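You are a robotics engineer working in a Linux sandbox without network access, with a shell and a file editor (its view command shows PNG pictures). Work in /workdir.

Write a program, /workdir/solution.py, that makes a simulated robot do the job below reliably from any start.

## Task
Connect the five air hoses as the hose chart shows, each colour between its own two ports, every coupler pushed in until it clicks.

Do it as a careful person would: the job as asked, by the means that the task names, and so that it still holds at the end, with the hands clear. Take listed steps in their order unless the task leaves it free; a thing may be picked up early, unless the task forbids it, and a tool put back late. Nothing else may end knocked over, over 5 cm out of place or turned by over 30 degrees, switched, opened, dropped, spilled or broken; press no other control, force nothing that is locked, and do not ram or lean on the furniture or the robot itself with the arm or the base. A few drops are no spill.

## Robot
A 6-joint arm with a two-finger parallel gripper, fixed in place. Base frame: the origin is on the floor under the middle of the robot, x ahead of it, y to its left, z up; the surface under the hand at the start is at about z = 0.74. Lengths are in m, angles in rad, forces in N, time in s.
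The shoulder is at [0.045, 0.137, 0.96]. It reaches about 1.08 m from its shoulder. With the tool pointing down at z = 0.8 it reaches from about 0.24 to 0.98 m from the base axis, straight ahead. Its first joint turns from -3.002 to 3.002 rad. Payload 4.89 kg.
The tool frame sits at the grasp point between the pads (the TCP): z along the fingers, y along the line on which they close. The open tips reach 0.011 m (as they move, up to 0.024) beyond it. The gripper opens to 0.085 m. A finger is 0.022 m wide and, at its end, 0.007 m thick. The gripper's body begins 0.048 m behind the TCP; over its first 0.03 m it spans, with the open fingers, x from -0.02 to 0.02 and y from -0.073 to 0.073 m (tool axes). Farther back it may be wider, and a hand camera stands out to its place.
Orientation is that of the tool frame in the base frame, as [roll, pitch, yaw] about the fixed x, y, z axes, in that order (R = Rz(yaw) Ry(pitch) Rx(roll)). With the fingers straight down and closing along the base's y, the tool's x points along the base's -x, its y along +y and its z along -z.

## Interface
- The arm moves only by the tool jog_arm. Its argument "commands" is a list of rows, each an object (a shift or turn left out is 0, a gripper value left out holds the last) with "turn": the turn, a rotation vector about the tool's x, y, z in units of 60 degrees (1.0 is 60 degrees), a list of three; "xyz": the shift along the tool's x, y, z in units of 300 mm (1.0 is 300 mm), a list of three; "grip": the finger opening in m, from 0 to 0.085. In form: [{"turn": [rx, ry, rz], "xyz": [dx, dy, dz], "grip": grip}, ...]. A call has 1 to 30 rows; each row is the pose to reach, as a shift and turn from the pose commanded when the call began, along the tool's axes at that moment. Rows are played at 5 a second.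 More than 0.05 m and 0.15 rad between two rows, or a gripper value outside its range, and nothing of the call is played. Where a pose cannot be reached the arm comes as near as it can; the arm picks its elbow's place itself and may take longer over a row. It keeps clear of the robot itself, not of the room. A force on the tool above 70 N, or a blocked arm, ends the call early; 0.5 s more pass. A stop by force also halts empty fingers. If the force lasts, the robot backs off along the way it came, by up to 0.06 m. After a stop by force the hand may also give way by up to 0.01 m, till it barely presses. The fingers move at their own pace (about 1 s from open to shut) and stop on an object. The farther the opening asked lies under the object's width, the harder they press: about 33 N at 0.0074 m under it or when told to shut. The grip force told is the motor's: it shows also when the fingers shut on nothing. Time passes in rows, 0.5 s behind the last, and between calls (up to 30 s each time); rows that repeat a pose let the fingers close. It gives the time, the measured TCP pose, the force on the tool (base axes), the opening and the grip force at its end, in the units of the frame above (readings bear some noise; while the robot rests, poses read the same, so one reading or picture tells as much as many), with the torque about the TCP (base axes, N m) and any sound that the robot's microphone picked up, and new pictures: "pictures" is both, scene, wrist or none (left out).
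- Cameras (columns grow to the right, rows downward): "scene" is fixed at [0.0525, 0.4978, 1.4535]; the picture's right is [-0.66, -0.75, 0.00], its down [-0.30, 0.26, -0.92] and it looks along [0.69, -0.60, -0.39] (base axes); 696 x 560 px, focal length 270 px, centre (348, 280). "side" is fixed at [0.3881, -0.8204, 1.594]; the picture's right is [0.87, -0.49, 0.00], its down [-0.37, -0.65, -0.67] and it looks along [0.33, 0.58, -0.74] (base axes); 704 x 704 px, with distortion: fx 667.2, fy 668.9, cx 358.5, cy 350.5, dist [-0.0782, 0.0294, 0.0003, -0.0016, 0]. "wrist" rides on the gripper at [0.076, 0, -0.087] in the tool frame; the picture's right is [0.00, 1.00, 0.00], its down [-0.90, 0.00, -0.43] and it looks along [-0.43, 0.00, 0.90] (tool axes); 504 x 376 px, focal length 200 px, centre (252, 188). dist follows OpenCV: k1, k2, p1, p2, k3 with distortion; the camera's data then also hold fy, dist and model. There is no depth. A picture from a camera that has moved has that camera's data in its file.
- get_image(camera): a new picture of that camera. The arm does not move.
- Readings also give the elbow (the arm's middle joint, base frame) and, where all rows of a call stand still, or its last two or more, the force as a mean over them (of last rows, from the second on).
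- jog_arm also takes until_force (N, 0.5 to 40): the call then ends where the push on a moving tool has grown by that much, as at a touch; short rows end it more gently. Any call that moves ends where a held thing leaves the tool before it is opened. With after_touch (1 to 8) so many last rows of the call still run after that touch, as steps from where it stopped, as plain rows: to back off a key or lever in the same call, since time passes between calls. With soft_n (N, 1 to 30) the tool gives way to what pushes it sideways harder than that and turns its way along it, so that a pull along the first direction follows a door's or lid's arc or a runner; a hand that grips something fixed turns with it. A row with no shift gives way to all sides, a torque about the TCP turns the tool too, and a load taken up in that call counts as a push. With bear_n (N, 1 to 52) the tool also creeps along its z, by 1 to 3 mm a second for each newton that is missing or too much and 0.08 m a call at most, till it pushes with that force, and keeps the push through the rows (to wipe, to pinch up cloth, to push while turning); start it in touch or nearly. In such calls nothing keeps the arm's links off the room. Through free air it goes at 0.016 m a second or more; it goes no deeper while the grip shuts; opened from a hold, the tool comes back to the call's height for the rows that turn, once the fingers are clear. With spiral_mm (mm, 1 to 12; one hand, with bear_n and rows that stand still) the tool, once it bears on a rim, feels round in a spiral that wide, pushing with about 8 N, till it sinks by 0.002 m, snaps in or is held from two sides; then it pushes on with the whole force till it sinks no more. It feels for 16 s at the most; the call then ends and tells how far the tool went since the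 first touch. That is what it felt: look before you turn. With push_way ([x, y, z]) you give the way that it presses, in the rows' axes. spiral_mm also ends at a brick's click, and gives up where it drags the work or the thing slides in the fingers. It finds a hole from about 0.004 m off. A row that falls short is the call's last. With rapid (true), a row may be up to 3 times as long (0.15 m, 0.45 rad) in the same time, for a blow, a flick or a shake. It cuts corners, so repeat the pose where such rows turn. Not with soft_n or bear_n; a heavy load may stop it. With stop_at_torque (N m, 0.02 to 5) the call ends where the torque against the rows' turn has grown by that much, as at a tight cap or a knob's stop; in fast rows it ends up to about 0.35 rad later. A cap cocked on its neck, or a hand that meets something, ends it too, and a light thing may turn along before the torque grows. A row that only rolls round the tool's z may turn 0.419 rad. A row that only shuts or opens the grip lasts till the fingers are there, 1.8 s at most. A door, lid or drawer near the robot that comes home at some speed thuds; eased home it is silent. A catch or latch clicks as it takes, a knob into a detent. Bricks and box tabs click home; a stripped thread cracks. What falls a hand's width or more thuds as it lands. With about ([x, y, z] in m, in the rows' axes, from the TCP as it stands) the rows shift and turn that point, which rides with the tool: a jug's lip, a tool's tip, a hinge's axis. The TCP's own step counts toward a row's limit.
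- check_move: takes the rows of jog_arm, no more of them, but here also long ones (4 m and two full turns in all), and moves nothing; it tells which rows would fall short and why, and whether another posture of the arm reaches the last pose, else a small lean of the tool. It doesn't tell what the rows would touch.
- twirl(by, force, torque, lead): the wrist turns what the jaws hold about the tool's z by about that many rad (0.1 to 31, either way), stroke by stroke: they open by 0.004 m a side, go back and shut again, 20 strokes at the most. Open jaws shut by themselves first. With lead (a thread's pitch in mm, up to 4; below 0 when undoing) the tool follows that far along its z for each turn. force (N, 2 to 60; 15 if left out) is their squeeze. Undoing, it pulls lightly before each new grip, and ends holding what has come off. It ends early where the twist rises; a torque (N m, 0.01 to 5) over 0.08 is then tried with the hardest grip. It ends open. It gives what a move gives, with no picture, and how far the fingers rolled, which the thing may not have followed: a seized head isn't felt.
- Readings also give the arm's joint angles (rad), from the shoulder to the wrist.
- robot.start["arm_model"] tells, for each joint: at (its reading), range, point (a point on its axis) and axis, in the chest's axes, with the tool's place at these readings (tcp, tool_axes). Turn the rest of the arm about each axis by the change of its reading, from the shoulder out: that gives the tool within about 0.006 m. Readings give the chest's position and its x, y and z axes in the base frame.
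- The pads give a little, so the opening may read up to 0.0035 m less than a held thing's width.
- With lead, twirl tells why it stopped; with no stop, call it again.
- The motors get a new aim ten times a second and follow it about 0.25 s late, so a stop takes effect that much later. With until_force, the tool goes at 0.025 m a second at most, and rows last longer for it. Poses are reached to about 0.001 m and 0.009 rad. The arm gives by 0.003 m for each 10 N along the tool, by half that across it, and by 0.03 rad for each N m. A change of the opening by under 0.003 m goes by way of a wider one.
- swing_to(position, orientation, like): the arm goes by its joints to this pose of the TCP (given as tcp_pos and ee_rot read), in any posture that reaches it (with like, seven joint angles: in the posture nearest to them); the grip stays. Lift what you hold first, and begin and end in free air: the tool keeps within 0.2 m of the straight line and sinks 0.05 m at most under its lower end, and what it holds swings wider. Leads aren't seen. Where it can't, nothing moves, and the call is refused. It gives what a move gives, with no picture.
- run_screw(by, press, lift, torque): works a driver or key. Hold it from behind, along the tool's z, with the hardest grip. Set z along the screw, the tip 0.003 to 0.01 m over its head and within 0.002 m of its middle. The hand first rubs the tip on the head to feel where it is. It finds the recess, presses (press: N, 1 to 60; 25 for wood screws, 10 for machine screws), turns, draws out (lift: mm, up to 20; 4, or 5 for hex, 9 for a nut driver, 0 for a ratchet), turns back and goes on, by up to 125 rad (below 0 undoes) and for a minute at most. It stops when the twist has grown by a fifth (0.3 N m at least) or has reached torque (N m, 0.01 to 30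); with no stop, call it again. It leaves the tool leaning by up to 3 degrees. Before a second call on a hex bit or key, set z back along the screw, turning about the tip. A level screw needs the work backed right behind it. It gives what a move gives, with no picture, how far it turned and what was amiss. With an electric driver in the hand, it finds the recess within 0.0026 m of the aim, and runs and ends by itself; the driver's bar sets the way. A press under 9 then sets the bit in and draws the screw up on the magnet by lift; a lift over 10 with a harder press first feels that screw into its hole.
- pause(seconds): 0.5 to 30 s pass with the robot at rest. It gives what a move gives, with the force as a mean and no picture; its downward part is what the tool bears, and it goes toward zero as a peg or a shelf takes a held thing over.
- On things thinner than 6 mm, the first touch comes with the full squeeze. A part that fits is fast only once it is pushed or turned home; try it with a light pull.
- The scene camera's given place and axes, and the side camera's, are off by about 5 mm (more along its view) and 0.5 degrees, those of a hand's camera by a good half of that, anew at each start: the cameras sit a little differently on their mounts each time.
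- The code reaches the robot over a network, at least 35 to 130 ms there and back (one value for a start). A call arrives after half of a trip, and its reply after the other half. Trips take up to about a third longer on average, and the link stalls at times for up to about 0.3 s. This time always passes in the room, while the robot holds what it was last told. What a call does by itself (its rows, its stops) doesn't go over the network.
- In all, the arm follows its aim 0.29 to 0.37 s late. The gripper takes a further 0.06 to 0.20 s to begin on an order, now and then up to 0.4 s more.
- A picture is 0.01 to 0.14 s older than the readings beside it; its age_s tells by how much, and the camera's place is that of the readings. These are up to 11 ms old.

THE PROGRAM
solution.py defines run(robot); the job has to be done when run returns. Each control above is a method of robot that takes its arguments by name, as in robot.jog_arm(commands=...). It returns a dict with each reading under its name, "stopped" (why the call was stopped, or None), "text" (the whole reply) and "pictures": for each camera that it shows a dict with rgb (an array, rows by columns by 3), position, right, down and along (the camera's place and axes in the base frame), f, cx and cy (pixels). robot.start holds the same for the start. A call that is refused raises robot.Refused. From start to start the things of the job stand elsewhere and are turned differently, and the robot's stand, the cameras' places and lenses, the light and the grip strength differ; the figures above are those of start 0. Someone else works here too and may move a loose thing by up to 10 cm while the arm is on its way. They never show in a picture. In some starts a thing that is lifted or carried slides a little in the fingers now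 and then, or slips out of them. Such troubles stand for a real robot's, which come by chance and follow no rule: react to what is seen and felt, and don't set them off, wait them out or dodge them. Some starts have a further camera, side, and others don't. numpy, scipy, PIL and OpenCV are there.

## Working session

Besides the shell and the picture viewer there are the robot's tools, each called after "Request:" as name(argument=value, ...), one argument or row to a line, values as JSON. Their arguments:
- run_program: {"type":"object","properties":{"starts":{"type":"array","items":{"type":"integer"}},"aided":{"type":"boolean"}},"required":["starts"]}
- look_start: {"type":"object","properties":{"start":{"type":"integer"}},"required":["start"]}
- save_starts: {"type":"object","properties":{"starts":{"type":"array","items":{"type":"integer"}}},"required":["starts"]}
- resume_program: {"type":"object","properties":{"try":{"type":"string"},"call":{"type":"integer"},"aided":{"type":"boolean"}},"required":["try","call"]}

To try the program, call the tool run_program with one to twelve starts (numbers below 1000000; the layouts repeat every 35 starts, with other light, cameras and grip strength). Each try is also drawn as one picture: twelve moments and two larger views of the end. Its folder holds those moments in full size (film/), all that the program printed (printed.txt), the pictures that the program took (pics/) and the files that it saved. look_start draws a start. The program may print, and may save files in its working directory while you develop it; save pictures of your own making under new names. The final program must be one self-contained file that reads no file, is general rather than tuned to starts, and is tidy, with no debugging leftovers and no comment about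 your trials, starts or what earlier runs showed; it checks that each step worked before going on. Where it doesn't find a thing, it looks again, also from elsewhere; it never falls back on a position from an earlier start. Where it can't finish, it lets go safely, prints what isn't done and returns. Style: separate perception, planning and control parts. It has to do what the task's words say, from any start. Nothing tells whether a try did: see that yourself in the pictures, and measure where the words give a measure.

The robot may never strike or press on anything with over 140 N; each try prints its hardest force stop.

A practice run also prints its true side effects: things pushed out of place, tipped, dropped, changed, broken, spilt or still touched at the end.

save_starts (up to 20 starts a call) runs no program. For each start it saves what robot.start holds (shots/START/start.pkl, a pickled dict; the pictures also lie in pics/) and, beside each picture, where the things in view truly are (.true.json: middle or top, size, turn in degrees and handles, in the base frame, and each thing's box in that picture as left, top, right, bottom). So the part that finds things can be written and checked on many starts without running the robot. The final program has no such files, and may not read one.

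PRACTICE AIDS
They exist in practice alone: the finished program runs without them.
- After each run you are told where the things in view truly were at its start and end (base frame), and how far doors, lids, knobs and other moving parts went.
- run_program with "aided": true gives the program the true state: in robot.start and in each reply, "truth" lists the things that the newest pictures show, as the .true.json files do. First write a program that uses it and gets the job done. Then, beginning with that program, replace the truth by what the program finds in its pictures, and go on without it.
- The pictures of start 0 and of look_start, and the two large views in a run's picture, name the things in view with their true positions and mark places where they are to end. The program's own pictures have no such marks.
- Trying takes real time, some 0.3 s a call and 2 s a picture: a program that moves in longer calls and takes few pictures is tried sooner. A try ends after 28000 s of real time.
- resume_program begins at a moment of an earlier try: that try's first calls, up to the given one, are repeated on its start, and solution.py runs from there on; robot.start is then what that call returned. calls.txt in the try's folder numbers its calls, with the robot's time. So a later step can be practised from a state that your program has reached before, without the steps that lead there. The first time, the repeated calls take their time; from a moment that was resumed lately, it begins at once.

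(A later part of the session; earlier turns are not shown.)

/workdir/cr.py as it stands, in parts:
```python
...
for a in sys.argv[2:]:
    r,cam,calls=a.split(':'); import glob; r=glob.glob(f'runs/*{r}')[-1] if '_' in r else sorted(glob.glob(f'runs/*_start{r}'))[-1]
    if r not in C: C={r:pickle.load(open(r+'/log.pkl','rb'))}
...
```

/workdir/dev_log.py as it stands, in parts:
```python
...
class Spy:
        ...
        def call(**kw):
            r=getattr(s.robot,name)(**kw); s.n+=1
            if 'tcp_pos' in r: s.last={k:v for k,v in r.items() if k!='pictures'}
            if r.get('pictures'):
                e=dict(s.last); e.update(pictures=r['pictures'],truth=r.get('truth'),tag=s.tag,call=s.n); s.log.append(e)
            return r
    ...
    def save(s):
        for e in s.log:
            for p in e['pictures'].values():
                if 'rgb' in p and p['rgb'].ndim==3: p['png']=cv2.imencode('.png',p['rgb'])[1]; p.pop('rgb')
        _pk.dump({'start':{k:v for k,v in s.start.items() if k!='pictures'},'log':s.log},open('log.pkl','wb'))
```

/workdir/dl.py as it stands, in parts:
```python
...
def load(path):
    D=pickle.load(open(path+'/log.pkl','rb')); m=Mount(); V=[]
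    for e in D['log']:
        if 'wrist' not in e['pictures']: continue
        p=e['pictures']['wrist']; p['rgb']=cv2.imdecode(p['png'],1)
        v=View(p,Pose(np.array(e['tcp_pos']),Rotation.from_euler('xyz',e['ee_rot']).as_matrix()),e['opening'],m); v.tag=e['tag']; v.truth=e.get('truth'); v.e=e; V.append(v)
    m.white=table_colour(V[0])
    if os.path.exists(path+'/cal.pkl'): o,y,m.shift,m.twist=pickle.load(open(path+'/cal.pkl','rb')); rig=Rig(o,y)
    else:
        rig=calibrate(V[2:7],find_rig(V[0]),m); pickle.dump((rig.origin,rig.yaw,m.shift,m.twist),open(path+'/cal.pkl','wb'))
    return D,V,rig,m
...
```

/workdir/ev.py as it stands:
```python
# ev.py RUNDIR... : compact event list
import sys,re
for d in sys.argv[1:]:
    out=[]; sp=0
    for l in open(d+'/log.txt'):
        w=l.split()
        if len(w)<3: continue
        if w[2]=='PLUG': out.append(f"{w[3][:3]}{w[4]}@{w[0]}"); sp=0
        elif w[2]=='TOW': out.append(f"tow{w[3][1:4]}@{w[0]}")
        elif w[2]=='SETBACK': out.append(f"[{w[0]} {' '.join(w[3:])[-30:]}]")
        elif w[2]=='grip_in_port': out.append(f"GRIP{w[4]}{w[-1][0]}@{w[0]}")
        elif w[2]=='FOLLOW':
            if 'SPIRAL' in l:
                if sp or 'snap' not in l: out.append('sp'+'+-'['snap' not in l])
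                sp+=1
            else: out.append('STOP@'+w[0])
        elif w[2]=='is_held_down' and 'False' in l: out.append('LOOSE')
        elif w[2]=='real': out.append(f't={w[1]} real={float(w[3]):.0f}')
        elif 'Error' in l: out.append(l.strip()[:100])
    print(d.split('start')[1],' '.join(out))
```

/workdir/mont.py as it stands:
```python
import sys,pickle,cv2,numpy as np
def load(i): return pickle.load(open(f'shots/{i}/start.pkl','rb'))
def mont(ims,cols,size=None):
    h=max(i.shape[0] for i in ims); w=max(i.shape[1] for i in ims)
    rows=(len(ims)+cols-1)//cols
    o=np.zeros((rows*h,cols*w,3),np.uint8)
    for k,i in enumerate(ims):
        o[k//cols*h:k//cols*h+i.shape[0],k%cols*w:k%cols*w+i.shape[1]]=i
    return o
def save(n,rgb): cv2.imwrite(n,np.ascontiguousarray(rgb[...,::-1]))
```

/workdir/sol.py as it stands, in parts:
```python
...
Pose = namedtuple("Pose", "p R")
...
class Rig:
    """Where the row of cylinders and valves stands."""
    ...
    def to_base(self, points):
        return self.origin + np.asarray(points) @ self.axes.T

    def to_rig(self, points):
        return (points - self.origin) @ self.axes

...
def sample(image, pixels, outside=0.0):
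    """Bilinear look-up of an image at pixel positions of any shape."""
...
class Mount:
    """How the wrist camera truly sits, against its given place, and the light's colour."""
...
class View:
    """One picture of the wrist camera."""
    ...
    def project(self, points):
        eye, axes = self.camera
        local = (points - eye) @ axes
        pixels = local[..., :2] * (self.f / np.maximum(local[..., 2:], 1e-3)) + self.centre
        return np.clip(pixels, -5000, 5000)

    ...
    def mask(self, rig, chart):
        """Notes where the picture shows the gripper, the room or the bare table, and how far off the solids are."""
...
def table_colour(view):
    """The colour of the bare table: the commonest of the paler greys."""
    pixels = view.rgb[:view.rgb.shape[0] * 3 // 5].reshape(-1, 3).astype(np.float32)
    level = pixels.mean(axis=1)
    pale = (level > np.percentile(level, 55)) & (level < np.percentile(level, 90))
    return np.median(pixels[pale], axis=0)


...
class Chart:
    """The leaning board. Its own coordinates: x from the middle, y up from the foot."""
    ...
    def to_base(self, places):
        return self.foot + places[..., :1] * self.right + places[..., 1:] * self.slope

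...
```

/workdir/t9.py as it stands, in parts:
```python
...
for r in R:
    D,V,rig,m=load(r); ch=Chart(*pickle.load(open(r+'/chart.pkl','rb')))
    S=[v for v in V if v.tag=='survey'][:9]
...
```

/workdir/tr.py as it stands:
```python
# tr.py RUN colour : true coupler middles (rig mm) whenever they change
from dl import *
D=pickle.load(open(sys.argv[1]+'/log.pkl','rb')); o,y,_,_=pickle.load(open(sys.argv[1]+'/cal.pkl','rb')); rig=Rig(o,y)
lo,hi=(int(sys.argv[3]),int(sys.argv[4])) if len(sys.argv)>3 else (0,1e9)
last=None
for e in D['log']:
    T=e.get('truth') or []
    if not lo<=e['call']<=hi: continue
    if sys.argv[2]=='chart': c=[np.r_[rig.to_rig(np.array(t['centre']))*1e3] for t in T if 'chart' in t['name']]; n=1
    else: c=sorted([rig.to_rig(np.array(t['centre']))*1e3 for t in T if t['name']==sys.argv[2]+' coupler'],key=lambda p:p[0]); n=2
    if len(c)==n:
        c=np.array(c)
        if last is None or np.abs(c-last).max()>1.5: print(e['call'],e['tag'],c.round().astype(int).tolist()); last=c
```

Request:
run_program(
  starts=[145,150,155,170,171,159,163,164,173,140,147,142],
  aided=true,
)

```text
start 145: the program ran to its end; ended at 1002 s after 595 calls; force stops 2, the hardest at 106 N; side effects: red hose a on the floor; red hose b on the floor; picture: runs/014_start145/film.png
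truly, at the start (base frame, m): blue hose middle [0.626, -0.177, 0.744]; blue coupler middle [0.597, -0.026, 0.747], turned -169.0 degrees; blue coupler middle [0.654, -0.328, 0.747], turned -169.0 degrees; red hose middle [0.821, -0.088, 0.745]; red coupler middle [0.854, 0.117, 0.747], turned 165.0 degrees; red coupler middle [0.785, -0.294, 0.748], turned -101.0 degrees; yellow hose middle [0.803, -0.155, 0.743]; yellow coupler middle [0.809, 0.138, 0.747], turned 175.0 degrees; yellow coupler middle [0.795, -0.449, 0.747], turned 174.0 degrees; green hose middle [0.6, -0.357, 0.744]; green coupler middle [0.549, -0.181, 0.747], turned -164.0 degrees; green coupler middle [0.65, -0.534, 0.747], turned -164.0 degrees; black hose middle [0.932, -0.187, 0.746]; black coupler middle [0.885, 0.005, 0.747], turned 178.0 degrees; black coupler middle [0.992, -0.374, 0.748], turned -76.0 degrees
truly, at the end (base frame, m): blue hose middle [0.735, -0.141, 0.888]; blue coupler middle [0.726, -0.1, 0.805], turned 0.0 degrees; blue coupler middle [0.727, -0.168, 0.805], turned 134.0 degrees; red hose middle [0.702, 0.539, 0.006]; yellow hose middle [0.602, -0.215, 0.753]; yellow coupler middle [0.744, -0.267, 0.814], turned 22.0 degrees; yellow coupler middle [0.605, 0.027, 0.748], turned 152.0 degrees; green hose middle [0.745, -0.32, 0.895]; green coupler middle [0.728, -0.239, 0.805], turned 1.0 degrees; green coupler middle [0.727, -0.385, 0.805], turned 136.0 degrees; black hose middle [0.82, 0.255, 0.756]; black coupler middle [0.781, 0.409, 0.748], turned -141.0 degrees; black coupler middle [0.844, 0.119, 0.748], turned 45.0 degrees
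ABORT

start 150: the program ran to its end; ended at 408 s after 253 calls; force stops 0; side effects: none; picture: runs/014_start150/film.png
truly, at the start (base frame, m): blue hose middle [0.679, -0.136, 0.744]; blue coupler middle [0.633, 0.01, 0.747], turned -162.0 degrees; blue coupler middle [0.72, -0.284, 0.747], turned -166.0 degrees; red hose middle [0.943, -0.129, 0.747]; red coupler middle [0.89, 0.072, 0.747], turned -168.0 degrees; red coupler middle [1.038, -0.311, 0.748], turned 37.0 degrees; yellow hose middle [0.928, -0.207, 0.743]; yellow coupler middle [0.987, 0.079, 0.747], turned 166.0 degrees; yellow coupler middle [0.887, -0.497, 0.747], turned 174.0 degrees; green hose middle [0.722, -0.361, 0.744]; green coupler middle [0.737, -0.179, 0.747], turned 178.0 degrees; green coupler middle [0.729, -0.543, 0.747], turned -167.0 degrees; black hose middle [0.849, -0.247, 0.744]; black coupler middle [0.873, -0.051, 0.747], turned 163.0 degrees; black coupler middle [0.851, -0.445, 0.747], turned -178.0 degrees
truly, at the end (base frame, m): blue hose middle [0.679, -0.136, 0.744]; blue coupler middle [0.633, 0.01, 0.747], turned -162.0 degrees; blue coupler middle [0.72, -0.284, 0.747], turned -166.0 degrees; red hose middle [0.883, -0.205, 0.747]; red coupler middle [0.895, -0.012, 0.748], turned 167.0 degrees; red coupler middle [0.994, -0.309, 0.75], turned 87.0 degrees; yellow hose middle [0.914, 0.269, 0.746]; yellow coupler middle [0.702, 0.388, 0.747], turned 85.0 degrees; yellow coupler middle [0.919, 0.028, 0.747], turned 156.0 degrees; green hose middle [0.722, -0.361, 0.744]; green coupler middle [0.737, -0.179, 0.747], turned 178.0 degrees; green coupler middle [0.729, -0.543, 0.747], turned -167.0 degrees; black hose middle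 [0.846, -0.246, 0.744]; black coupler middle [0.873, -0.05, 0.747], turned 58.0 degrees; black coupler middle [0.851, -0.443, 0.747], turned -176.0 degrees; hose chart middle [1.038, -0.116, 0.873], turned -97.0 degrees
ABORT

start 155: the program ran to its end; ended at 337 s after 204 calls; force stops 0; side effects: none; picture: runs/014_start155/film.png
truly, at the start (base frame, m): blue hose middle [0.593, -0.229, 0.744]; blue coupler middle [0.618, -0.078, 0.747], turned 171.0 degrees; blue coupler middle [0.566, -0.381, 0.747], turned 171.0 degrees; red hose middle [0.849, -0.133, 0.745]; red coupler middle [0.867, 0.073, 0.747], turned 160.0 degrees; red coupler middle [0.868, -0.339, 0.747], turned -159.0 degrees; yellow hose middle [0.808, -0.328, 0.743]; yellow coupler middle [0.895, -0.049, 0.747], turned 152.0 degrees; yellow coupler middle [0.747, -0.614, 0.747], turned 164.0 degrees; green hose middle [0.635, -0.415, 0.744]; green coupler middle [0.624, -0.232, 0.747], turned -177.0 degrees; green coupler middle [0.643, -0.598, 0.747], turned -177.0 degrees; black hose middle [0.899, -0.281, 0.746]; black coupler middle [0.945, -0.089, 0.747], turned -12.0 degrees; black coupler middle [0.846, -0.472, 0.747], turned 165.0 degrees
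truly, at the end (base frame, m): blue hose middle [0.593, -0.229, 0.744]; blue coupler middle [0.618, -0.078, 0.747], turned 171.0 degrees; blue coupler middle [0.566, -0.381, 0.747], turned 171.0 degrees; red hose middle [0.799, -0.149, 0.744]; red coupler middle [0.836, 0.056, 0.747], turned 143.0 degrees; red coupler middle [0.8, -0.355, 0.748], turned -79.0 degrees; yellow hose middle [0.798, -0.293, 0.746]; yellow coupler middle [0.81, 0.0, 0.748], turned -1.0 degrees; yellow coupler middle [0.789, -0.586, 0.747], turned -174.0 degrees; green hose middle [0.635, -0.415, 0.744]; green coupler middle [0.624, -0.232, 0.747], turned -177.0 degrees; green coupler middle [0.643, -0.598, 0.747], turned -177.0 degrees; black hose middle [0.837, -0.212, 0.746]; black coupler middle [0.865, -0.374, 0.747], turned -147.0 degrees; hose chart middle [0.989, -0.311, 0.873], turned -73.0 degrees
ABORT

start 170: the program ran to its end; ended at 1259 s after 721 calls; force stops 0; side effects: red hose a on the floor; red hose b on the floor; picture: runs/014_start170/film.png
truly, at the start (base frame, m): blue hose middle [0.566, -0.12, 0.744]; blue coupler middle [0.539, 0.031, 0.747], turned -169.0 degrees; blue coupler middle [0.593, -0.271, 0.747], turned -169.0 degrees; red hose middle [0.817, -0.132, 0.743]; red coupler middle [0.814, 0.076, 0.747], turned 174.0 degrees; red coupler middle [0.831, -0.341, 0.747], turned -179.0 degrees; yellow hose middle [0.766, -0.267, 0.746]; yellow coupler middle [0.76, 0.022, 0.747], turned 177.0 degrees; yellow coupler middle [0.834, -0.549, 0.747], turned 16.0 degrees; green hose middle [0.616, -0.226, 0.744]; green coupler middle [0.618, -0.043, 0.747], turned 179.0 degrees; green coupler middle [0.612, -0.41, 0.747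], turned 179.0 degrees; black hose middle [0.757, -0.334, 0.754]; black coupler middle [0.687, -0.162, 0.803], turned 125.0 degrees; black coupler middle [0.791, -0.527, 0.747], turned -87.0 degrees
truly, at the end (base frame, m): blue hose middle [0.683, -0.09, 0.889]; blue coupler middle [0.676, -0.05, 0.805], turned 0.0 degrees; blue coupler middle [0.676, -0.118, 0.805], turned 177.0 degrees; yellow hose middle [0.671, -0.037, 0.844]; yellow coupler middle [0.677, 0.17, 0.805], turned 135.0 degrees; yellow coupler middle [0.677, -0.226, 0.805], turned 42.0 degrees; green hose middle [0.689, -0.272, 0.897]; green coupler middle [0.677, -0.19, 0.805], turned 0.0 degrees; green coupler middle [0.677, -0.335, 0.805], turned 138.0 degrees; black hose middle [0.679, -0.361, 0.903]; black coupler middle [0.677, -0.262, 0.805], turned 180.0 degrees; black coupler middle [0.676, -0.445, 0.806], turned -45.0 degrees
Not done: the red hose is not connected to KICKER B.
Not done: the red hose is not connected to VALVE 1.

start 171: the program ran to its end; ended at 1162 s after 681 calls; force stops 0; side effects: none; picture: runs/014_start171/film.png
truly, at the start (base frame, m): blue hose middle [0.658, -0.153, 0.744]; blue coupler middle [0.654, 0.0, 0.747], turned -178.0 degrees; blue coupler middle [0.662, -0.307, 0.747], turned -178.0 degrees; red hose middle [0.875, -0.139, 0.743]; red coupler middle [0.899, 0.068, 0.747], turned 171.0 degrees; red coupler middle [0.85, -0.346, 0.747], turned 171.0 degrees; yellow hose middle [0.826, -0.198, 0.743]; yellow coupler middle [0.839, 0.095, 0.747], turned 175.0 degrees; yellow coupler middle [0.81, -0.492, 0.747], turned 176.0 degrees; green hose middle [0.591, -0.352, 0.744]; green coupler middle [0.543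, -0.175, 0.747], turned -165.0 degrees; green coupler middle [0.637, -0.53, 0.747], turned -165.0 degrees; black hose middle [0.912, -0.235, 0.743]; black coupler middle [0.915, -0.037, 0.747], turned 177.0 degrees; black coupler middle [0.907, -0.434, 0.747], turned 177.0 degrees
truly, at the end (base frame, m): blue hose middle [0.739, -0.189, 0.887]; blue coupler middle [0.726, -0.15, 0.805], turned -1.0 degrees; blue coupler middle [0.727, -0.218, 0.805], turned 179.0 degrees; red hose middle [0.749, -0.16, 0.897]; red coupler middle [0.727, -0.04, 0.805], turned 16.0 degrees; red coupler middle [0.727, -0.255, 0.805], turned 90.0 degrees; yellow hose middle [0.71, -0.129, 0.809]; yellow coupler middle [0.727, -0.326, 0.805], turned 3.0 degrees; yellow coupler middle [0.727, 0.07, 0.805], turned -135.0 degrees; green hose middle [0.75, -0.373, 0.893]; green coupler middle [0.727, -0.29, 0.805], turned 0.0 degrees; green coupler middle [0.727, -0.435, 0.805], turned 150.0 degrees; black hose middle [0.738, -0.464, 0.9]; black coupler middle [0.727, -0.362, 0.805], turned 1.0 degrees; black coupler middle [0.727, -0.545, 0.805], turned 102.0 degrees

start 159: the program ran to its end; ended at 1209 s after 702 calls; force stops 0; side effects: none; picture: runs/014_start159/film.png
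truly, at the start (base frame, m): blue hose middle [0.484, -0.174, 0.744]; blue coupler middle [0.438, -0.027, 0.747], turned -162.0 degrees; blue coupler middle [0.53, -0.32, 0.747], turned -162.0 degrees; red hose middle [0.708, -0.085, 0.747]; red coupler middle [0.725, 0.123, 0.747], turned -6.0 degrees; red coupler middle [0.673, -0.29, 0.747], turned 167.0 degrees; yellow hose middle [0.697, -0.177, 0.743]; yellow coupler middle [0.694, 0.116, 0.747], turned 178.0 degrees; yellow coupler middle [0.697, -0.471, 0.747], turned 178.0 degrees; green hose middle [0.476, -0.363, 0.744]; green coupler middle [0.453, -0.181, 0.747], turned -173.0 degrees; green coupler middle [0.497, -0.545, 0.747], turned -173.0 degrees; black hose middle [0.757, -0.257, 0.743]; black coupler middle [0.735, -0.059, 0.747], turned -176.0 degrees; black coupler middle [0.777, -0.454, 0.747], turned -175.0 degrees
truly, at the end (base frame, m): blue hose middle [0.596, -0.135, 0.885]; blue coupler middle [0.576, -0.1, 0.805], turned -2.0 degrees; blue coupler middle [0.577, -0.168, 0.805], turned -134.0 degrees; red hose middle [0.608, -0.102, 0.891]; red coupler middle [0.577, 0.01, 0.805], turned 44.0 degrees; red coupler middle [0.577, -0.204, 0.805], turned 91.0 degrees; yellow hose middle [0.633, -0.072, 0.888]; yellow coupler middle [0.577, -0.276, 0.805], turned 0.0 degrees; yellow coupler middle [0.577, 0.12, 0.805], turned -165.0 degrees; green hose middle [0.605, -0.319, 0.89]; green coupler middle [0.577, -0.24, 0.805], turned 0.0 degrees; green coupler middle [0.577, -0.385, 0.805], turned -180.0 degrees; black hose middle [0.59, -0.414, 0.9]; black coupler middle [0.577, -0.312, 0.805], turned 0.0 degrees; black coupler middle [0.577, -0.495, 0.805], turned 122.0 degrees

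start 163: the program ran to its end; ended at 1297 s after 776 calls; force stops 0; side effects: none; picture: runs/014_start163/film.png
truly, at the start (base frame, m): blue hose middle [0.509, -0.104, 0.744]; blue coupler middle [0.496, 0.049, 0.747], turned -175.0 degrees; blue coupler middle [0.52, -0.258, 0.747], turned -175.0 degrees; red hose middle [0.737, -0.168, 0.746]; red coupler middle [0.765, 0.029, 0.747], turned 161.0 degrees; red coupler middle [0.815, -0.346, 0.747], turned 45.0 degrees; yellow hose middle [0.679, -0.265, 0.743]; yellow coupler middle [0.656, 0.028, 0.747], turned -178.0 degrees; yellow coupler middle [0.699, -0.558, 0.747], turned -177.0 degrees; green hose middle [0.476, -0.259, 0.744]; green coupler middle [0.442, -0.079, 0.747], turned -170.0 degrees; green coupler middle [0.507, -0.44, 0.747], turned -170.0 degrees; black hose middle [0.763, -0.308, 0.746]; black coupler middle [0.783, -0.11, 0.747], turned 176.0 degrees; black coupler middle [0.741, -0.505, 0.747], turned 168.0 degrees
truly, at the end (base frame, m): blue hose middle [0.594, -0.134, 0.886]; blue coupler middle [0.576, -0.1, 0.805], turned -1.0 degrees; blue coupler middle [0.577, -0.168, 0.805], turned -132.0 degrees; red hose middle [0.61, -0.099, 0.892]; red coupler middle [0.576, 0.01, 0.805], turned -44.0 degrees; red coupler middle [0.577, -0.204, 0.805], turned -174.0 degrees; yellow hose middle [0.592, -0.058, 0.873]; yellow coupler middle [0.577, -0.276, 0.805], turned 1.0 degrees; yellow coupler middle [0.577, 0.12, 0.805], turned -135.0 degrees; green hose middle [0.602, -0.318, 0.892]; green coupler middle [0.577, -0.24, 0.805], turned 0.0 degrees; green coupler middle [0.577, -0.385, 0.805], turned 180.0 degrees; black hose middle [0.587,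 -0.413, 0.901]; black coupler middle [0.577, -0.312, 0.805], turned 46.0 degrees; black coupler middle [0.576, -0.495, 0.806], turned 67.0 degrees

start 164: the program ran to its end; ended at 1007 s after 568 calls; force stops 0; side effects: none; picture: runs/014_start164/film.png
truly, at the start (base frame, m): blue hose middle [0.522, -0.121, 0.744]; blue coupler middle [0.466, 0.023, 0.747], turned -164.0 degrees; blue coupler middle [0.577, -0.264, 0.747], turned -163.0 degrees; red hose middle [0.783, -0.111, 0.743]; red coupler middle [0.822, 0.094, 0.747], turned 168.0 degrees; red coupler middle [0.742, -0.315, 0.747], turned 167.0 degrees; yellow hose middle [0.695, -0.184, 0.743]; yellow coupler middle [0.686, 0.109, 0.747], turned 180.0 degrees; yellow coupler middle [0.701, -0.478, 0.747], turned -180.0 degrees; green hose middle [0.511, -0.244, 0.745]; green coupler middle [0.54, -0.063, 0.748], turned -107.0 degrees; green coupler middle [0.499, -0.427, 0.747], turned 176.0 degrees; black hose middle [0.765, -0.25, 0.745]; black coupler middle [0.731, -0.059, 0.748], turned -65.0 degrees; black coupler middle [0.756, -0.448, 0.747], turned 172.0 degrees
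truly, at the end (base frame, m): blue hose middle [0.643, -0.137, 0.886]; blue coupler middle [0.626, -0.1, 0.805], turned 0.0 degrees; blue coupler middle [0.626, -0.168, 0.805], turned -170.0 degrees; red hose middle [0.705, 0.137, 0.746]; red coupler middle [0.656, 0.34, 0.747], turned -160.0 degrees; red coupler middle [0.735, -0.069, 0.747], turned 178.0 degrees; yellow hose middle [0.686, 0.127, 0.743]; yellow coupler middle [0.562, 0.377, 0.747], turned -137.0 degrees; yellow coupler middle [0.709, -0.16, 0.747], turned 176.0 degrees; green hose middle [0.636, -0.322, 0.897]; green coupler middle [0.626, -0.24, 0.805], turned 0.0 degrees; green coupler middle [0.627, -0.385, 0.805], turned 139.0 degrees; black hose middle [0.507, 0.326, 0.743]; black coupler middle [0.539, 0.521, 0.738], turned -81.0 degrees; black coupler middle [0.493, 0.129, 0.747], turned -178.0 degrees
ABORT

start 173: the program ran to its end; ended at 1268 s after 761 calls; force stops 0; side effects: none; picture: runs/014_start173/film.png
truly, at the start (base frame, m): blue hose middle [0.633, -0.115, 0.746]; blue coupler middle [0.62, 0.038, 0.747], turned 179.0 degrees; blue coupler middle [0.645, -0.268, 0.748], turned -88.0 degrees; red hose middle [0.933, -0.098, 0.743]; red coupler middle [0.954, 0.109, 0.747], turned 172.0 degrees; red coupler middle [0.909, -0.306, 0.747], turned 172.0 degrees; yellow hose middle [0.892, -0.296, 0.743]; yellow coupler middle [0.856, -0.005, 0.747], turned -177.0 degrees; yellow coupler middle [0.925, -0.588, 0.747], turned -176.0 degrees; green hose middle [0.636, -0.195, 0.744]; green coupler middle [0.665, -0.014, 0.747], turned 173.0 degrees; green coupler middle [0.603, -0.375, 0.747], turned 172.0 degrees; black hose middle [0.854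, -0.378, 0.744]; black coupler middle [0.866, -0.18, 0.747], turned 174.0 degrees; black coupler middle [0.836, -0.576, 0.747], turned 173.0 degrees
truly, at the end (base frame, m): blue hose middle [0.786, -0.141, 0.887]; blue coupler middle [0.776, -0.1, 0.805], turned -1.0 degrees; blue coupler middle [0.777, -0.168, 0.805], turned 133.0 degrees; red hose middle [0.801, -0.107, 0.896]; red coupler middle [0.777, 0.01, 0.805], turned 41.0 degrees; red coupler middle [0.777, -0.204, 0.805], turned 92.0 degrees; yellow hose middle [0.756, -0.079, 0.808]; yellow coupler middle [0.777, -0.276, 0.805], turned -1.0 degrees; yellow coupler middle [0.777, 0.119, 0.805], turned -136.0 degrees; green hose middle [0.796, -0.322, 0.895]; green coupler middle [0.777, -0.24, 0.805], turned 1.0 degrees; green coupler middle [0.777, -0.385, 0.805], turned 140.0 degrees; black hose middle [0.782, -0.414, 0.901]; black coupler middle [0.777, -0.312, 0.805], turned 46.0 degrees; black coupler middle [0.776, -0.495, 0.805], turned 48.0 degrees

start 140: the program ran to its end; ended at 1219 s after 722 calls; force stops 0; side effects: none; picture: runs/014_start140/film.png
truly, at the start (base frame, m): blue hose middle [0.662, -0.122, 0.744]; blue coupler middle [0.646, 0.031, 0.747], turned -174.0 degrees; blue coupler middle [0.677, -0.275, 0.747], turned -174.0 degrees; red hose middle [0.88, -0.179, 0.743]; red coupler middle [0.919, 0.026, 0.747], turned 165.0 degrees; red coupler middle [0.845, -0.384, 0.747], turned 169.0 degrees; yellow hose middle [0.828, -0.218, 0.743]; yellow coupler middle [0.833, 0.075, 0.747], turned 177.0 degrees; yellow coupler middle [0.82, -0.512, 0.747], turned 177.0 degrees; green hose middle [0.592, -0.261, 0.744]; green coupler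 middle [0.553, -0.082, 0.747], turned -168.0 degrees; green coupler middle [0.628, -0.441, 0.747], turned -168.0 degrees; black hose middle [0.887, -0.42, 0.743]; black coupler middle [0.9, -0.222, 0.747], turned 174.0 degrees; black coupler middle [0.872, -0.618, 0.747], turned 175.0 degrees
truly, at the end (base frame, m): blue hose middle [0.738, -0.194, 0.886]; blue coupler middle [0.726, -0.15, 0.805], turned -4.0 degrees; blue coupler middle [0.727, -0.218, 0.805], turned 110.0 degrees; red hose middle [0.749, -0.158, 0.899]; red coupler middle [0.727, -0.04, 0.805], turned 45.0 degrees; red coupler middle [0.728, -0.254, 0.806], turned 90.0 degrees; yellow hose middle [0.709, -0.129, 0.807]; yellow coupler middle [0.727, -0.326, 0.805], turned 2.0 degrees; yellow coupler middle [0.727, 0.07, 0.805], turned -137.0 degrees; green hose middle [0.75, -0.372, 0.893]; green coupler middle [0.727, -0.29, 0.805], turned 0.0 degrees; green coupler middle [0.727, -0.435, 0.805], turned 135.0 degrees; black hose middle [0.738, -0.465, 0.9]; black coupler middle [0.727, -0.362, 0.805], turned 0.0 degrees; black coupler middle [0.727, -0.545, 0.805], turned 99.0 degrees

start 147: the program ran to its end; ended at 1107 s after 644 calls; force stops 0; side effects: none; picture: runs/014_start147/film.png
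truly, at the start (base frame, m): blue hose middle [0.467, -0.095, 0.744]; blue coupler middle [0.413, 0.048, 0.747], turned -162.0 degrees; blue coupler middle [0.528, -0.236, 0.747], turned -156.0 degrees; red hose middle [0.703, -0.098, 0.743]; red coupler middle [0.721, 0.109, 0.747], turned 172.0 degrees; red coupler middle [0.683, -0.306, 0.747], turned 173.0 degrees; yellow hose middle [0.675, -0.326, 0.743]; yellow coupler middle [0.66, -0.033, 0.747], turned -179.0 degrees; yellow coupler middle [0.688, -0.619, 0.747], turned -179.0 degrees; green hose middle [0.474, -0.212, 0.745]; green coupler middle [0.506, -0.033, 0.748], turned -108.0 degrees; green coupler middle [0.484, -0.393, 0.747], turned -173.0 degrees; black hose middle [0.729, -0.328, 0.743]; black coupler middle [0.74, -0.13, 0.747], turned 175.0 degrees; black coupler middle [0.717, -0.526, 0.747], turned 175.0 degrees
truly, at the end (base frame, m): blue hose middle [0.595, -0.133, 0.885]; blue coupler middle [0.576, -0.1, 0.805], turned -1.0 degrees; blue coupler middle [0.577, -0.168, 0.805], turned -137.0 degrees; red hose middle [0.608, -0.102, 0.892]; red coupler middle [0.577, 0.01, 0.805], turned 45.0 degrees; red coupler middle [0.577, -0.204, 0.805], turned 92.0 degrees; yellow hose middle [0.555, -0.076, 0.808]; yellow coupler middle [0.577, -0.276, 0.805], turned 1.0 degrees; yellow coupler middle [0.577, 0.12, 0.805], turned -135.0 degrees; green hose middle [0.6, -0.323, 0.893]; green coupler middle [0.577, -0.24, 0.805], turned -1.0 degrees; green coupler middle [0.577, -0.385, 0.805], turned 135.0 degrees; black hose middle [0.587, -0.414, 0.901]; black coupler middle [0.577, -0.312, 0.805], turned 0.0 degrees; black coupler middle [0.576, -0.495, 0.805], turned 92.0 degrees

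start 142: the program ran to its end; ended at 871 s after 538 calls; force stops 0; side effects: none; picture: runs/014_start142/film.png
truly, at the start (base frame, m): blue hose middle [0.581, -0.097, 0.744]; blue coupler middle [0.538, 0.05, 0.747], turned -164.0 degrees; blue coupler middle [0.623, -0.245, 0.747], turned -164.0 degrees; red hose middle [0.799, -0.157, 0.745]; red coupler middle [0.788, 0.051, 0.747], turned 179.0 degrees; red coupler middle [0.804, -0.365, 0.747], turned 168.0 degrees; yellow hose middle [0.785, -0.206, 0.743]; yellow coupler middle [0.841, 0.081, 0.747], turned 172.0 degrees; yellow coupler middle [0.723, -0.492, 0.747], turned 166.0 degrees; green hose middle [0.553, -0.214, 0.744]; green coupler middle [0.552, -0.03, 0.747], turned -179.0 degrees; green coupler middle [0.551, -0.397, 0.747], turned -180.0 degrees; black hose middle [0.834, -0.311, 0.743]; black coupler middle [0.841, -0.112, 0.747], turned 176.0 degrees; black coupler middle [0.826, -0.509, 0.747], turned 176.0 degrees
truly, at the end (base frame, m): blue hose middle [0.697, -0.09, 0.883]; blue coupler middle [0.676, -0.05, 0.805], turned -1.0 degrees; blue coupler middle [0.677, -0.118, 0.805], turned 150.0 degrees; red hose middle [0.754, 0.195, 0.745]; red coupler middle [0.721, 0.401, 0.747], turned -173.0 degrees; red coupler middle [0.817, -0.002, 0.747], turned 25.0 degrees; yellow hose middle [0.701, -0.01, 0.908]; yellow coupler middle [0.676, -0.226, 0.805], turned 0.0 degrees; yellow coupler middle [0.676, 0.17, 0.805], turned -135.0 degrees; green hose middle [0.691, -0.272, 0.896]; green coupler middle [0.677, -0.19, 0.805], turned -1.0 degrees; green coupler middle [0.677, -0.335, 0.805], turned 138.0 degrees; black hose middle [0.804, 0.195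, 0.745]; black coupler middle [0.812, 0.394, 0.747], turned 173.0 degrees; black coupler middle [0.793, -0.003, 0.748], turned -94.0 degrees
ABORT
```

```bash
cd /workdir && python3 ev.py runs/014_*
```

```text
140 towyel@42 towred@74 towbla@107 blu2@165 blu3@211 gre5@271 gre8@308 bla7@377 bla9@420 red1@492 red4@529 yel6@591 yel0@628 GRIP3T@662 LOOSE blu3@683 GRIP4T@703 t=1219 real=1749
142 towyel@42 towred@76 towbla@109 blu2@167 blu3@212 gre5@271 gre8@310 yel6@374 yel0@408 [441 no coupler can be gripped] [460 no coupler can be gripped] [479 no coupler can be gripped] [498 no coupler can be gripped] [517 no coupler can be gripped] [536 no coupler can be gripped] t=867 real=1222
145 towbla@39 towyel@72 towred@105 towbla@138 blu2@196 blu3@235 towbla@280 STOP@281 [282 the hose cannot be pinched] gre5@330 gre8@367 [416 r is not where it was expected] towbla@447 STOP@448 [449 the hose cannot be pinched] yel6@498 sp- sp- sp- [553 ler slipped out of the fingers] [574 a hose cannot be got at] [593 a hose cannot be got at] t=1001 real=1504
147 towyel@42 towred@76 towbla@109 blu2@167 blu3@205 gre5@269 gre8@306 bla7@372 bla9@409 red1@471 red4@508 yel6@570 yel0@607 [641 there is no way to the port] t=1107 real=1572
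150 towred@39 towyel@72 towred@106 [114  finger came down on something] towred@138 [146  finger came down on something] towred@167 [168 the hose cannot be pinched] towred@190 [198  finger came down on something] towbla@222 [230  finger came down on something] [251 a hose cannot be got at] t=406 real=645
155 towbla@39 towyel@72 STOP@81 towbla@103 [104 the hose cannot be pinched] towbla@123 [124 the hose cannot be pinched] towbla@143 [144 the hose cannot be pinched] towbla@163 [164 the hose cannot be pinched] [183 a hose cannot be got at] [202 a hose cannot be got at] t=336 real=591
159 towyel@42 towred@76 towbla@109 blu2@166 [193 r is not where it was expected] GRIP2T@215 blu2@223 blu3@259 gre5@319 gre8@356 bla7@418 bla9@455 red1@526 red4@563 yel6@631 yel0@673 t=1209 real=1635
163 towyel@42 towred@76 towbla@109 blu2@166 blu3@208 gre5@268 gre8@305 sp- sp- sp- sp- [379 the coupler did not click in] gre8@423 bla7@490 bla9@527 red1@598 red4@637 yel6@703 yel0@747 t=1296 real=1759
164 towyel@42 towred@75 towbla@108 towyel@141 blu2@199 blu3@240 gre5@299 gre8@336 [381 r is not where it was expected] [412 r is not where it was expected] [443 r is not where it was expected] [474 r is not where it was expected] towbla@493 [535 r is not where it was expected] [566 r is not where it was expected] t=1006 real=1366
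170 towyel@42 towred@76 towbla@109 towyel@143 [174 a hose cannot be got at] [193 a hose cannot be got at] [212 a hose cannot be got at] towbla@234 blu2@290 blu3@329 towgre@369 gre5@426 gre8@465 bla7@531 bla9@572 yel0@642 yel6@689 [718 there is no way to the port] t=1259 real=1717
171 towyel@42 towred@75 towbla@108 blu2@165 blu3@208 gre5@267 gre8@304 bla7@368 bla9@412 red1@480 red4@518 yel6@582 yel0@620 GRIP3T@652 GRIP4T@669 t=1162 real=1632
173 towyel@42 towred@76 towyel@109 [117  finger came down on something] towyel@141 [149  finger came down on something] towbla@173 blu2@231 blu3@270 gre5@335 gre8@376 bla7@437 bla9@479 red1@546 red4@588 yel6@654 yel0@691 GRIP3T@726 GRIP1T@742 t=1268 real=1756
```

View /workdir/runs/014_start171/film.png

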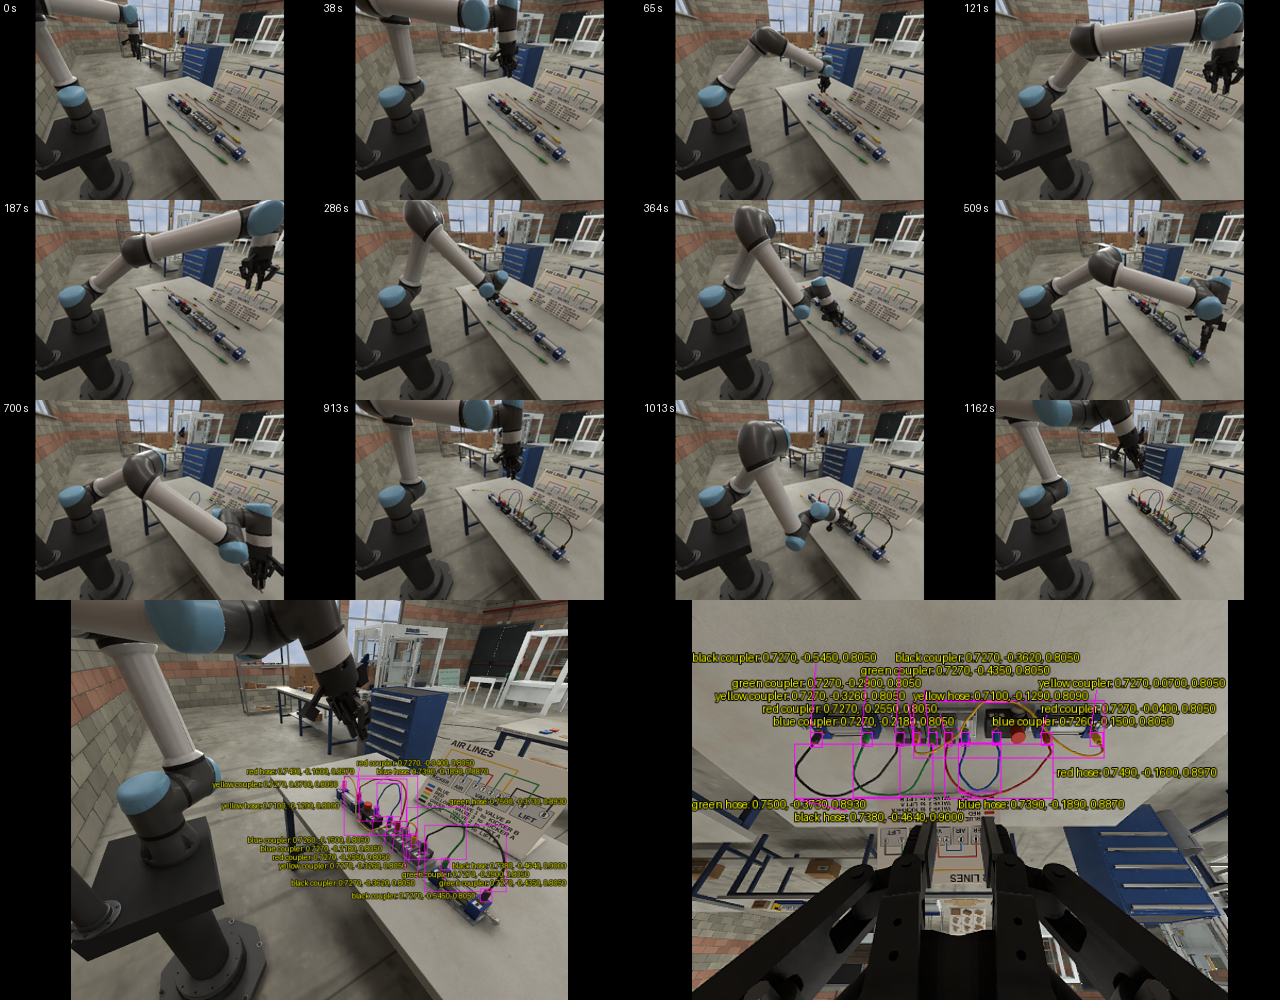

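```bash
cd /workdir && grep -h seat_match runs/014_start{140,147,159,163,170,171,173}/log.txt | sed -E 's/.*C\(([a-z]+) \[ *([-0-9.]+).*-> \[(.*)\].*/\1 \2 \3/' | paste - - - - - - - - - - | sed 's/\t/|/g' | cut -c1-330; grep -E "TOW|line" runs/014_start171/log.txt | cut -c1-200
```

```text
blue 220. 0.0005 0.5849|blue 288. 0.0005 0.1026|red 110. 0.0010 0.6278|red 324. 0.0000 -0.5932|yellow 0. -0.0010 0.9239|yellow 396. 0.0000 0.9443|green 360. 0.0010 0.7475|green 505. 0.0010 0.8504|black 432. 0.0000 0.7906|black 615. 0.0000 0.8179
blue 220. -0.0015 0.3790|blue 288. -0.0005 0.0696|blue 220. 0.0000 0.3855|blue 288. 0.0015 0.4325|red 110. 0.0005 0.5819|red 324. 0.0000 0.7286|yellow 0. 0.0025 0.8341|yellow 396. -0.0010 0.9194|green 360. 0.0005 0.7449|green 505. 0.0005 0.8586
black 432. 0.0000 0.7788|black 615. 0.0000 0.7371|blue 220. 0.0005 0.3208|blue 288. 0.0010 0.5198|red 110. -0.0015 0.5369|red 324. -0.0005 0.7450|yellow 0. 0.0025 0.8683|yellow 396. -0.0010 0.9457|green 360. 0.0000 0.7348|green 505. 0.0000 0.8877
black 432. 0.0000 0.7819|black 615. 0.0005 0.7921|blue 220. 0.0120 -0.2389|blue 220. 0.0000 0.6380|blue 288. 0.0000 0.1649|red 110. 0.0005 0.4158|red 324. -0.0005 -0.5754|yellow 0. -0.0020 0.9284|yellow 396. -0.0010 0.9525|green 360. 0.0000 0.7209
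green 505. 0.0000 0.8797|black 432. -0.0005 0.8044|black 615. -0.0005 0.7956|blue 220. 0.0000 0.4712|blue 288. 0.0000 0.0139|red 110. 0.0010 0.2179|red 324. 0.0000 0.4272|yellow 0. -0.0030 0.8671|yellow 396. -0.0010 0.9059|green 360. 0.0010 0.6290
green 505. 0.0005 0.8497|black 432. 0.0000 0.6961|black 615. -0.0005 0.7285|||||||
39 55 line (330, [63, -70], [380, -67])
39 55 line (460, [434, 125], [-9, 175])
39 55 line (635, [579, 85], [-39, 114])
39 55 line (395, [238, -184], [607, -87])
39 55 line (440, [522, 183], [93, 191])
42 59 TOW [yellow T(0.30 [ 19.2 111.6   0. ] z-1.00 to P([-200.   -32.1   29.1]))]
72 122 line (330, [62, -73], [382, -63])
72 122 line (460, [432, 123], [-10, 176])
72 122 line (630, [-241, -89], [289, 97])
72 122 line (395, [238, -183], [609, -87])
72 122 line (435, [518, 182], [94, 190])
75 128 TOW [red T(0.30 [ 48.4 167.2   0. ] z-1.00 to P([-180.9   60.    29.1]))]
105 188 line (330, [61, -70], [380, -65])
105 188 line (465, [-244, 60], [196, 121])
105 188 line (630, [-240, -90], [290, 97])
105 188 line (400, [238, -182], [614, -88])
105 188 line (440, [524, 183], [96, 190])
108 193 TOW [black T(0.30 [153.5 187.9   0. ] z-1.00 to P([-172.4  135.    29.1]))]
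138 256 line (330, [64, -71], [384, -63])
138 256 line (460, [-263, 56], [167, 126])
138 256 line (630, [-239, -88], [294, 96])
138 256 line (400, [233, -185], [608, -90])
138 256 line (440, [192, 142], [-236, 138])
241 421 line (460, [-265, 57], [167, 126])
241 421 line (630, [-241, -90], [290, 96])
241 421 line (400, [237, -183], [611, -89])
241 421 line (435, [-233, 137], [190, 143])
339 579 line (460, [-265, 57], [167, 126])
339 579 line (625, [-240, -88], [291, 95])
339 579 line (435, [192, 142], [-230, 136])
451 754 line (465, [-263, 57], [172, 126])
451 754 line (625, [-239, -88], [288, 96])
553 929 line (630, [-241, -90], [291, 96])
```

```bash
cd /workdir && cat > mo.py <<'E'
# mo.py RUN call[,call..] : true top-down sketch + mosaic of the survey ending at these calls
from dl import *
import glob
ims=[]
for a in sys.argv[1:]:
    r,calls=a.split(':'); r=glob.glob(f'runs/*{r}')[-1] if '_' in r else sorted(glob.glob(f'runs/*_start{r}'))[-1]
    D=pickle.load(open(r+'/log.pkl','rb')); o,y,sh,tw=pickle.load(open(r+'/cal.pkl','rb')); rig=Rig(o,y); chart=Chart(*pickle.load(open(r+'/chart.pkl','rb')))
    m=Mount(); m.shift,m.twist=sh,tw
    def V(e):
        p=dict(e['pictures']['wrist']); p['rgb']=cv2.imdecode(p['png'],1); return View(p,Pose(np.array(e['tcp_pos']),Rotation.from_euler('xyz',e['ee_rot']).as_matrix()),e['opening'],m)
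    W=[e for e in D['log'] if 'wrist' in e['pictures']]; m.white=table_colour(V(W[0]))
    for c in calls.split(','):
        E=[e for e in W if e['tag']=='survey' and e['call']<=int(c)][-6:]; vs=[V(e) for e in E]
        u,v=np.meshgrid(np.arange(-0.40,0.8,0.002),np.arange(0.42,-0.28,-0.002)); g=rig.to_base(np.stack([u,v,0*u+0.0025],-1)); S=[]
        for w in vs:
            w.mask(rig,chart); px=w.project(g); S.append(np.where(sample(w.plain,px)[...,None]>0.9,sample(w.rgb.astype(np.float32),px),np.nan))
        import warnings; warnings.simplefilter('ignore')
        im=np.nan_to_num(np.nanmedian(S,axis=0)/m.white*190).clip(0,255).astype(np.uint8)[...,::-1].copy()
        P=lambda p:(int((p[0]+0.4)/0.002),int((0.42-p[1])/0.002))
        cv2.line(im,*[P(rig.to_rig(chart.foot+s*0.21*chart.right)) for s in(-1,1)],(255,0,255),1)
        cv2.putText(im,f"{r.split('start')[1]} {E[-1]['call']}",(5,20),0,.6,(255,0,255),2); ims.append(im)
save('v/a.png',mont(ims,2))
E
cat dl.py; python3 mo.py 170:40,73,107,140,172,232
```

```text
from sol import *
import pickle,time,os,sys
from mont import mont,save
def load(path):
    D=pickle.load(open(path+'/log.pkl','rb')); m=Mount(); V=[]
    for e in D['log']:
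        if 'wrist' not in e['pictures']: continue
        p=e['pictures']['wrist']; p['rgb']=cv2.imdecode(p['png'],1)
        v=View(p,Pose(np.array(e['tcp_pos']),Rotation.from_euler('xyz',e['ee_rot']).as_matrix()),e['opening'],m); v.tag=e['tag']; v.truth=e.get('truth'); v.e=e; V.append(v)
    m.white=table_colour(V[0])
    if os.path.exists(path+'/cal.pkl'): o,y,m.shift,m.twist=pickle.load(open(path+'/cal.pkl','rb')); rig=Rig(o,y)
    else:
        rig=calibrate(V[2:7],find_rig(V[0]),m); pickle.dump((rig.origin,rig.yaw,m.shift,m.twist),open(path+'/cal.pkl','wb'))
    return D,V,rig,m
SURVEY=[f'runs/006_start{s}' for s in (4,10,12,14,24,27,29,30,32,34)]
def truth(V):
    T={}
    for v in V:
        for t in v.truth or []: T[t['name'],tuple(t['centre'])]=t
    return list(T.values())
def paint(v):
    o=np.full(v.rgb.shape,255.)
    for k,c in dict(black=(0,0,0),navy=(120,0,160),blue=(0,120,255),red=(255,0,0),green=(0,200,0),yellow=(255,200,0)).items():
        a=v.maps[k][...,None]; o=o*(1-a)+a*np.array(c)
    return o.astype(np.uint8)
def true_couplers(T,col):
    H=[t for t in T if t['name']==col+' hose']; out=[]
    for t in T:
        if t['name']==col+' coupler' and H:
            c=np.array(t['centre']); e=min(H[0]['corners'],key=lambda e:np.linalg.norm(c-e)); a=unit(c-e)
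            out.append(Coupler(col,c+a*0.0195,a,1))
    return out
```

View /workdir/v/a.png

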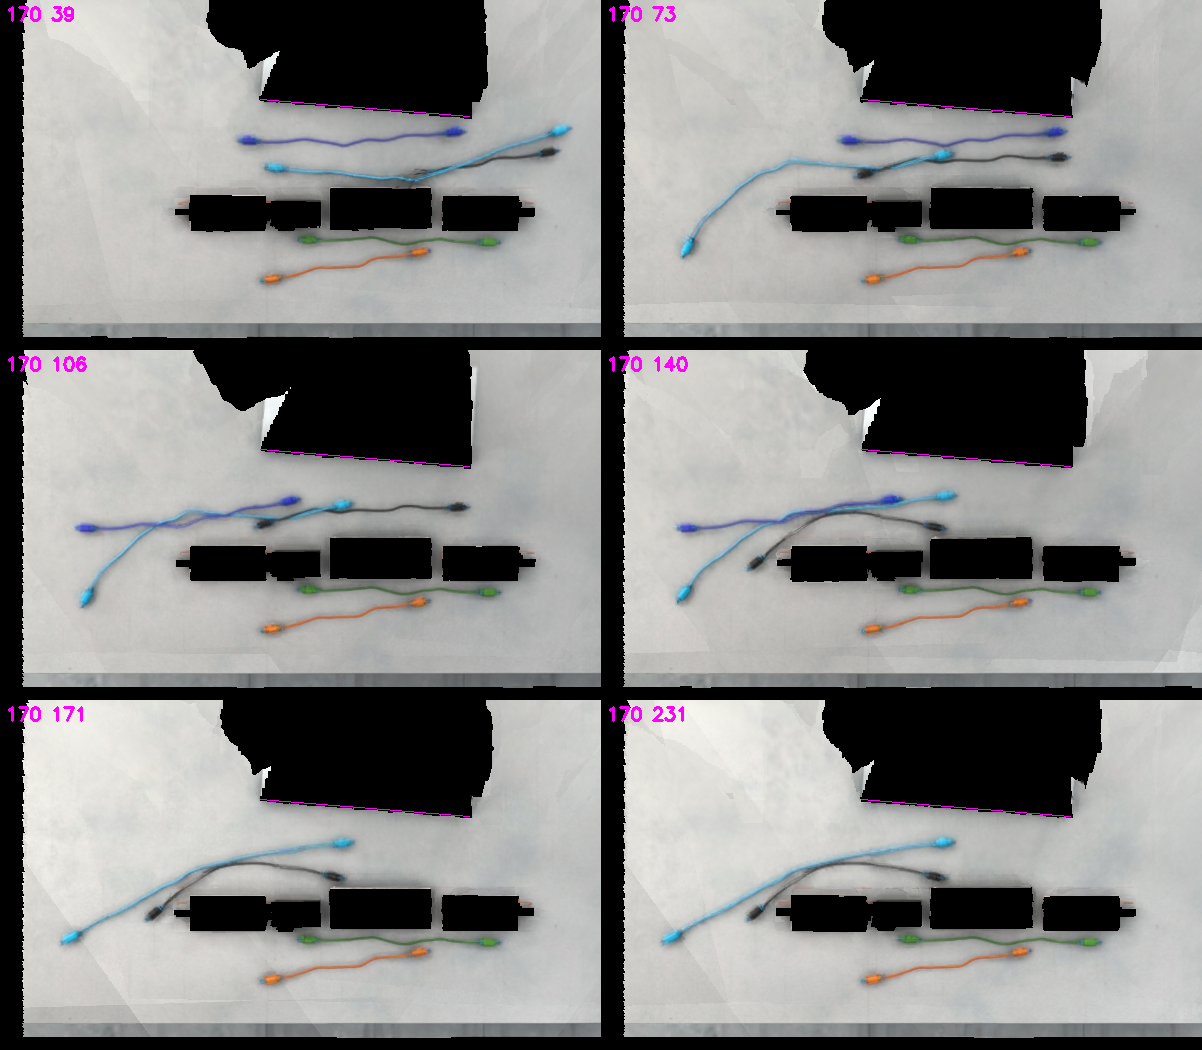

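```bash
cd /workdir && grep -E "TOW|line" runs/014_start170/log.txt | head -28 | cut -c1-160; python3 tr.py runs/014_start170 red 0 200
```

```text
39 56 line (330, [132, -137], [446, -84])
39 56 line (460, [77, 139], [522, 156])
39 56 line (630, [735, 164], [139, 89])
39 56 line (400, [591, -63], [202, -55])
39 56 line (200, [521, 85], [710, 118])
42 62 TOW [yellow T(0.30 [195.3  79.7   0. ] z-1.00 to P([-200.   -32.9   29.1]))]
73 132 line (330, [133, -137], [446, -82])
73 132 line (455, [83, 141], [524, 159])
73 132 line (630, [-237, -90], [297, 114])
73 132 line (400, [589, -64], [201, -56])
73 132 line (430, [117, 69], [528, 104])
76 138 TOW [red T(0.30 [141.6 137.1   0. ] z-1.00 to P([-181.1   60.    29.1]))]
106 202 line (330, [132, -140], [445, -81])
106 202 line (460, [-246, 65], [189, 122])
106 202 line (630, [-237, -90], [298, 115])
106 202 line (400, [592, -63], [202, -55])
106 202 line (430, [116, 71], [529, 106])
109 206 TOW [black T(1.10 [328.  100.7   0. ] z-1.00 to P([-16.2 135.   29.1]))]
140 277 line (335, [130, -138], [447, -82])
140 277 line (465, [-245, 62], [196, 122])
140 277 line (250, [61, 100], [299, 133])
140 277 line (395, [588, -63], [204, -54])
140 277 line (430, [-100, -14], [282, 64])
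143 282 TOW [yellow T(1.27 [120.2 106.1   0. ] z-1.00 to P([-200.   -30.2   29.1]))]
174 349 line (330, [133, -135], [447, -80])
174 349 line None
174 349 line (630, [-276, -63], [300, 138])
174 349 line (400, [590, -64], [201, -55])
3  [[95, 137, 7], [512, 154, 7]]
88 tow [[-227, 63, 7], [185, 118, 7]]
122 tow [[-227, 63, 7], [185, 120, 7]]
156 tow [[-422, -19, -313], [-290, -1, 8]]
159 survey [[-593, 15, -733], [-260, -23, -733]]
```

```bash
cd /workdir && sed -i 's/.astype(np.uint8)\[...,::-1\].copy()/.astype(np.uint8)/' mo.py && python3 mo.py 164:40,73,106,139,172,362,493,520 && grep -E "TOW|SETB" runs/014_start164/log.txt | cut -c1-160; python3 tr.py runs/014_start164 black
```

```text
42 58 TOW [yellow T(0.30 [53.8 61.6  0. ] z-1.00 to P([-200.   -30.5   29.1]))]
75 127 TOW [red T(0.30 [ 67.1 188.3   0. ] z-1.00 to P([-181.4   60.    29.1]))]
108 194 TOW [black T(0.80 [224.1 127.8   0. ] z-1.00 to P([-74.6 135.   29.1]))]
141 266 TOW [yellow T(1.26 [73.9 90.6  0. ] z-1.00 to P([-200.   -30.6   29.1]))]
381 688 SETBACK the coupler is not where it was expected
412 740 SETBACK the coupler is not where it was expected
443 792 SETBACK the coupler is not where it was expected
474 844 SETBACK the coupler is not where it was expected
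493 872 TOW [black T(0.30 [-81.9 -18.1   0. ] z-1.00 to P([ -57.3 -140.    29.1]))]
535 955 SETBACK the coupler is not where it was expected
566 1006 SETBACK the coupler is not where it was expected
3  [[179, 105, 8], [568, 130, 7]]
87 tow [[98, 101, 8], [492, 134, 7]]
120 tow [[-198, 175, 7], [183, 63, 7]]
163 survey [[-406, -62, -5], [-48, 17, 7]]
505 tow [[-401, -87, -2], [-9, -133, 7]]
```

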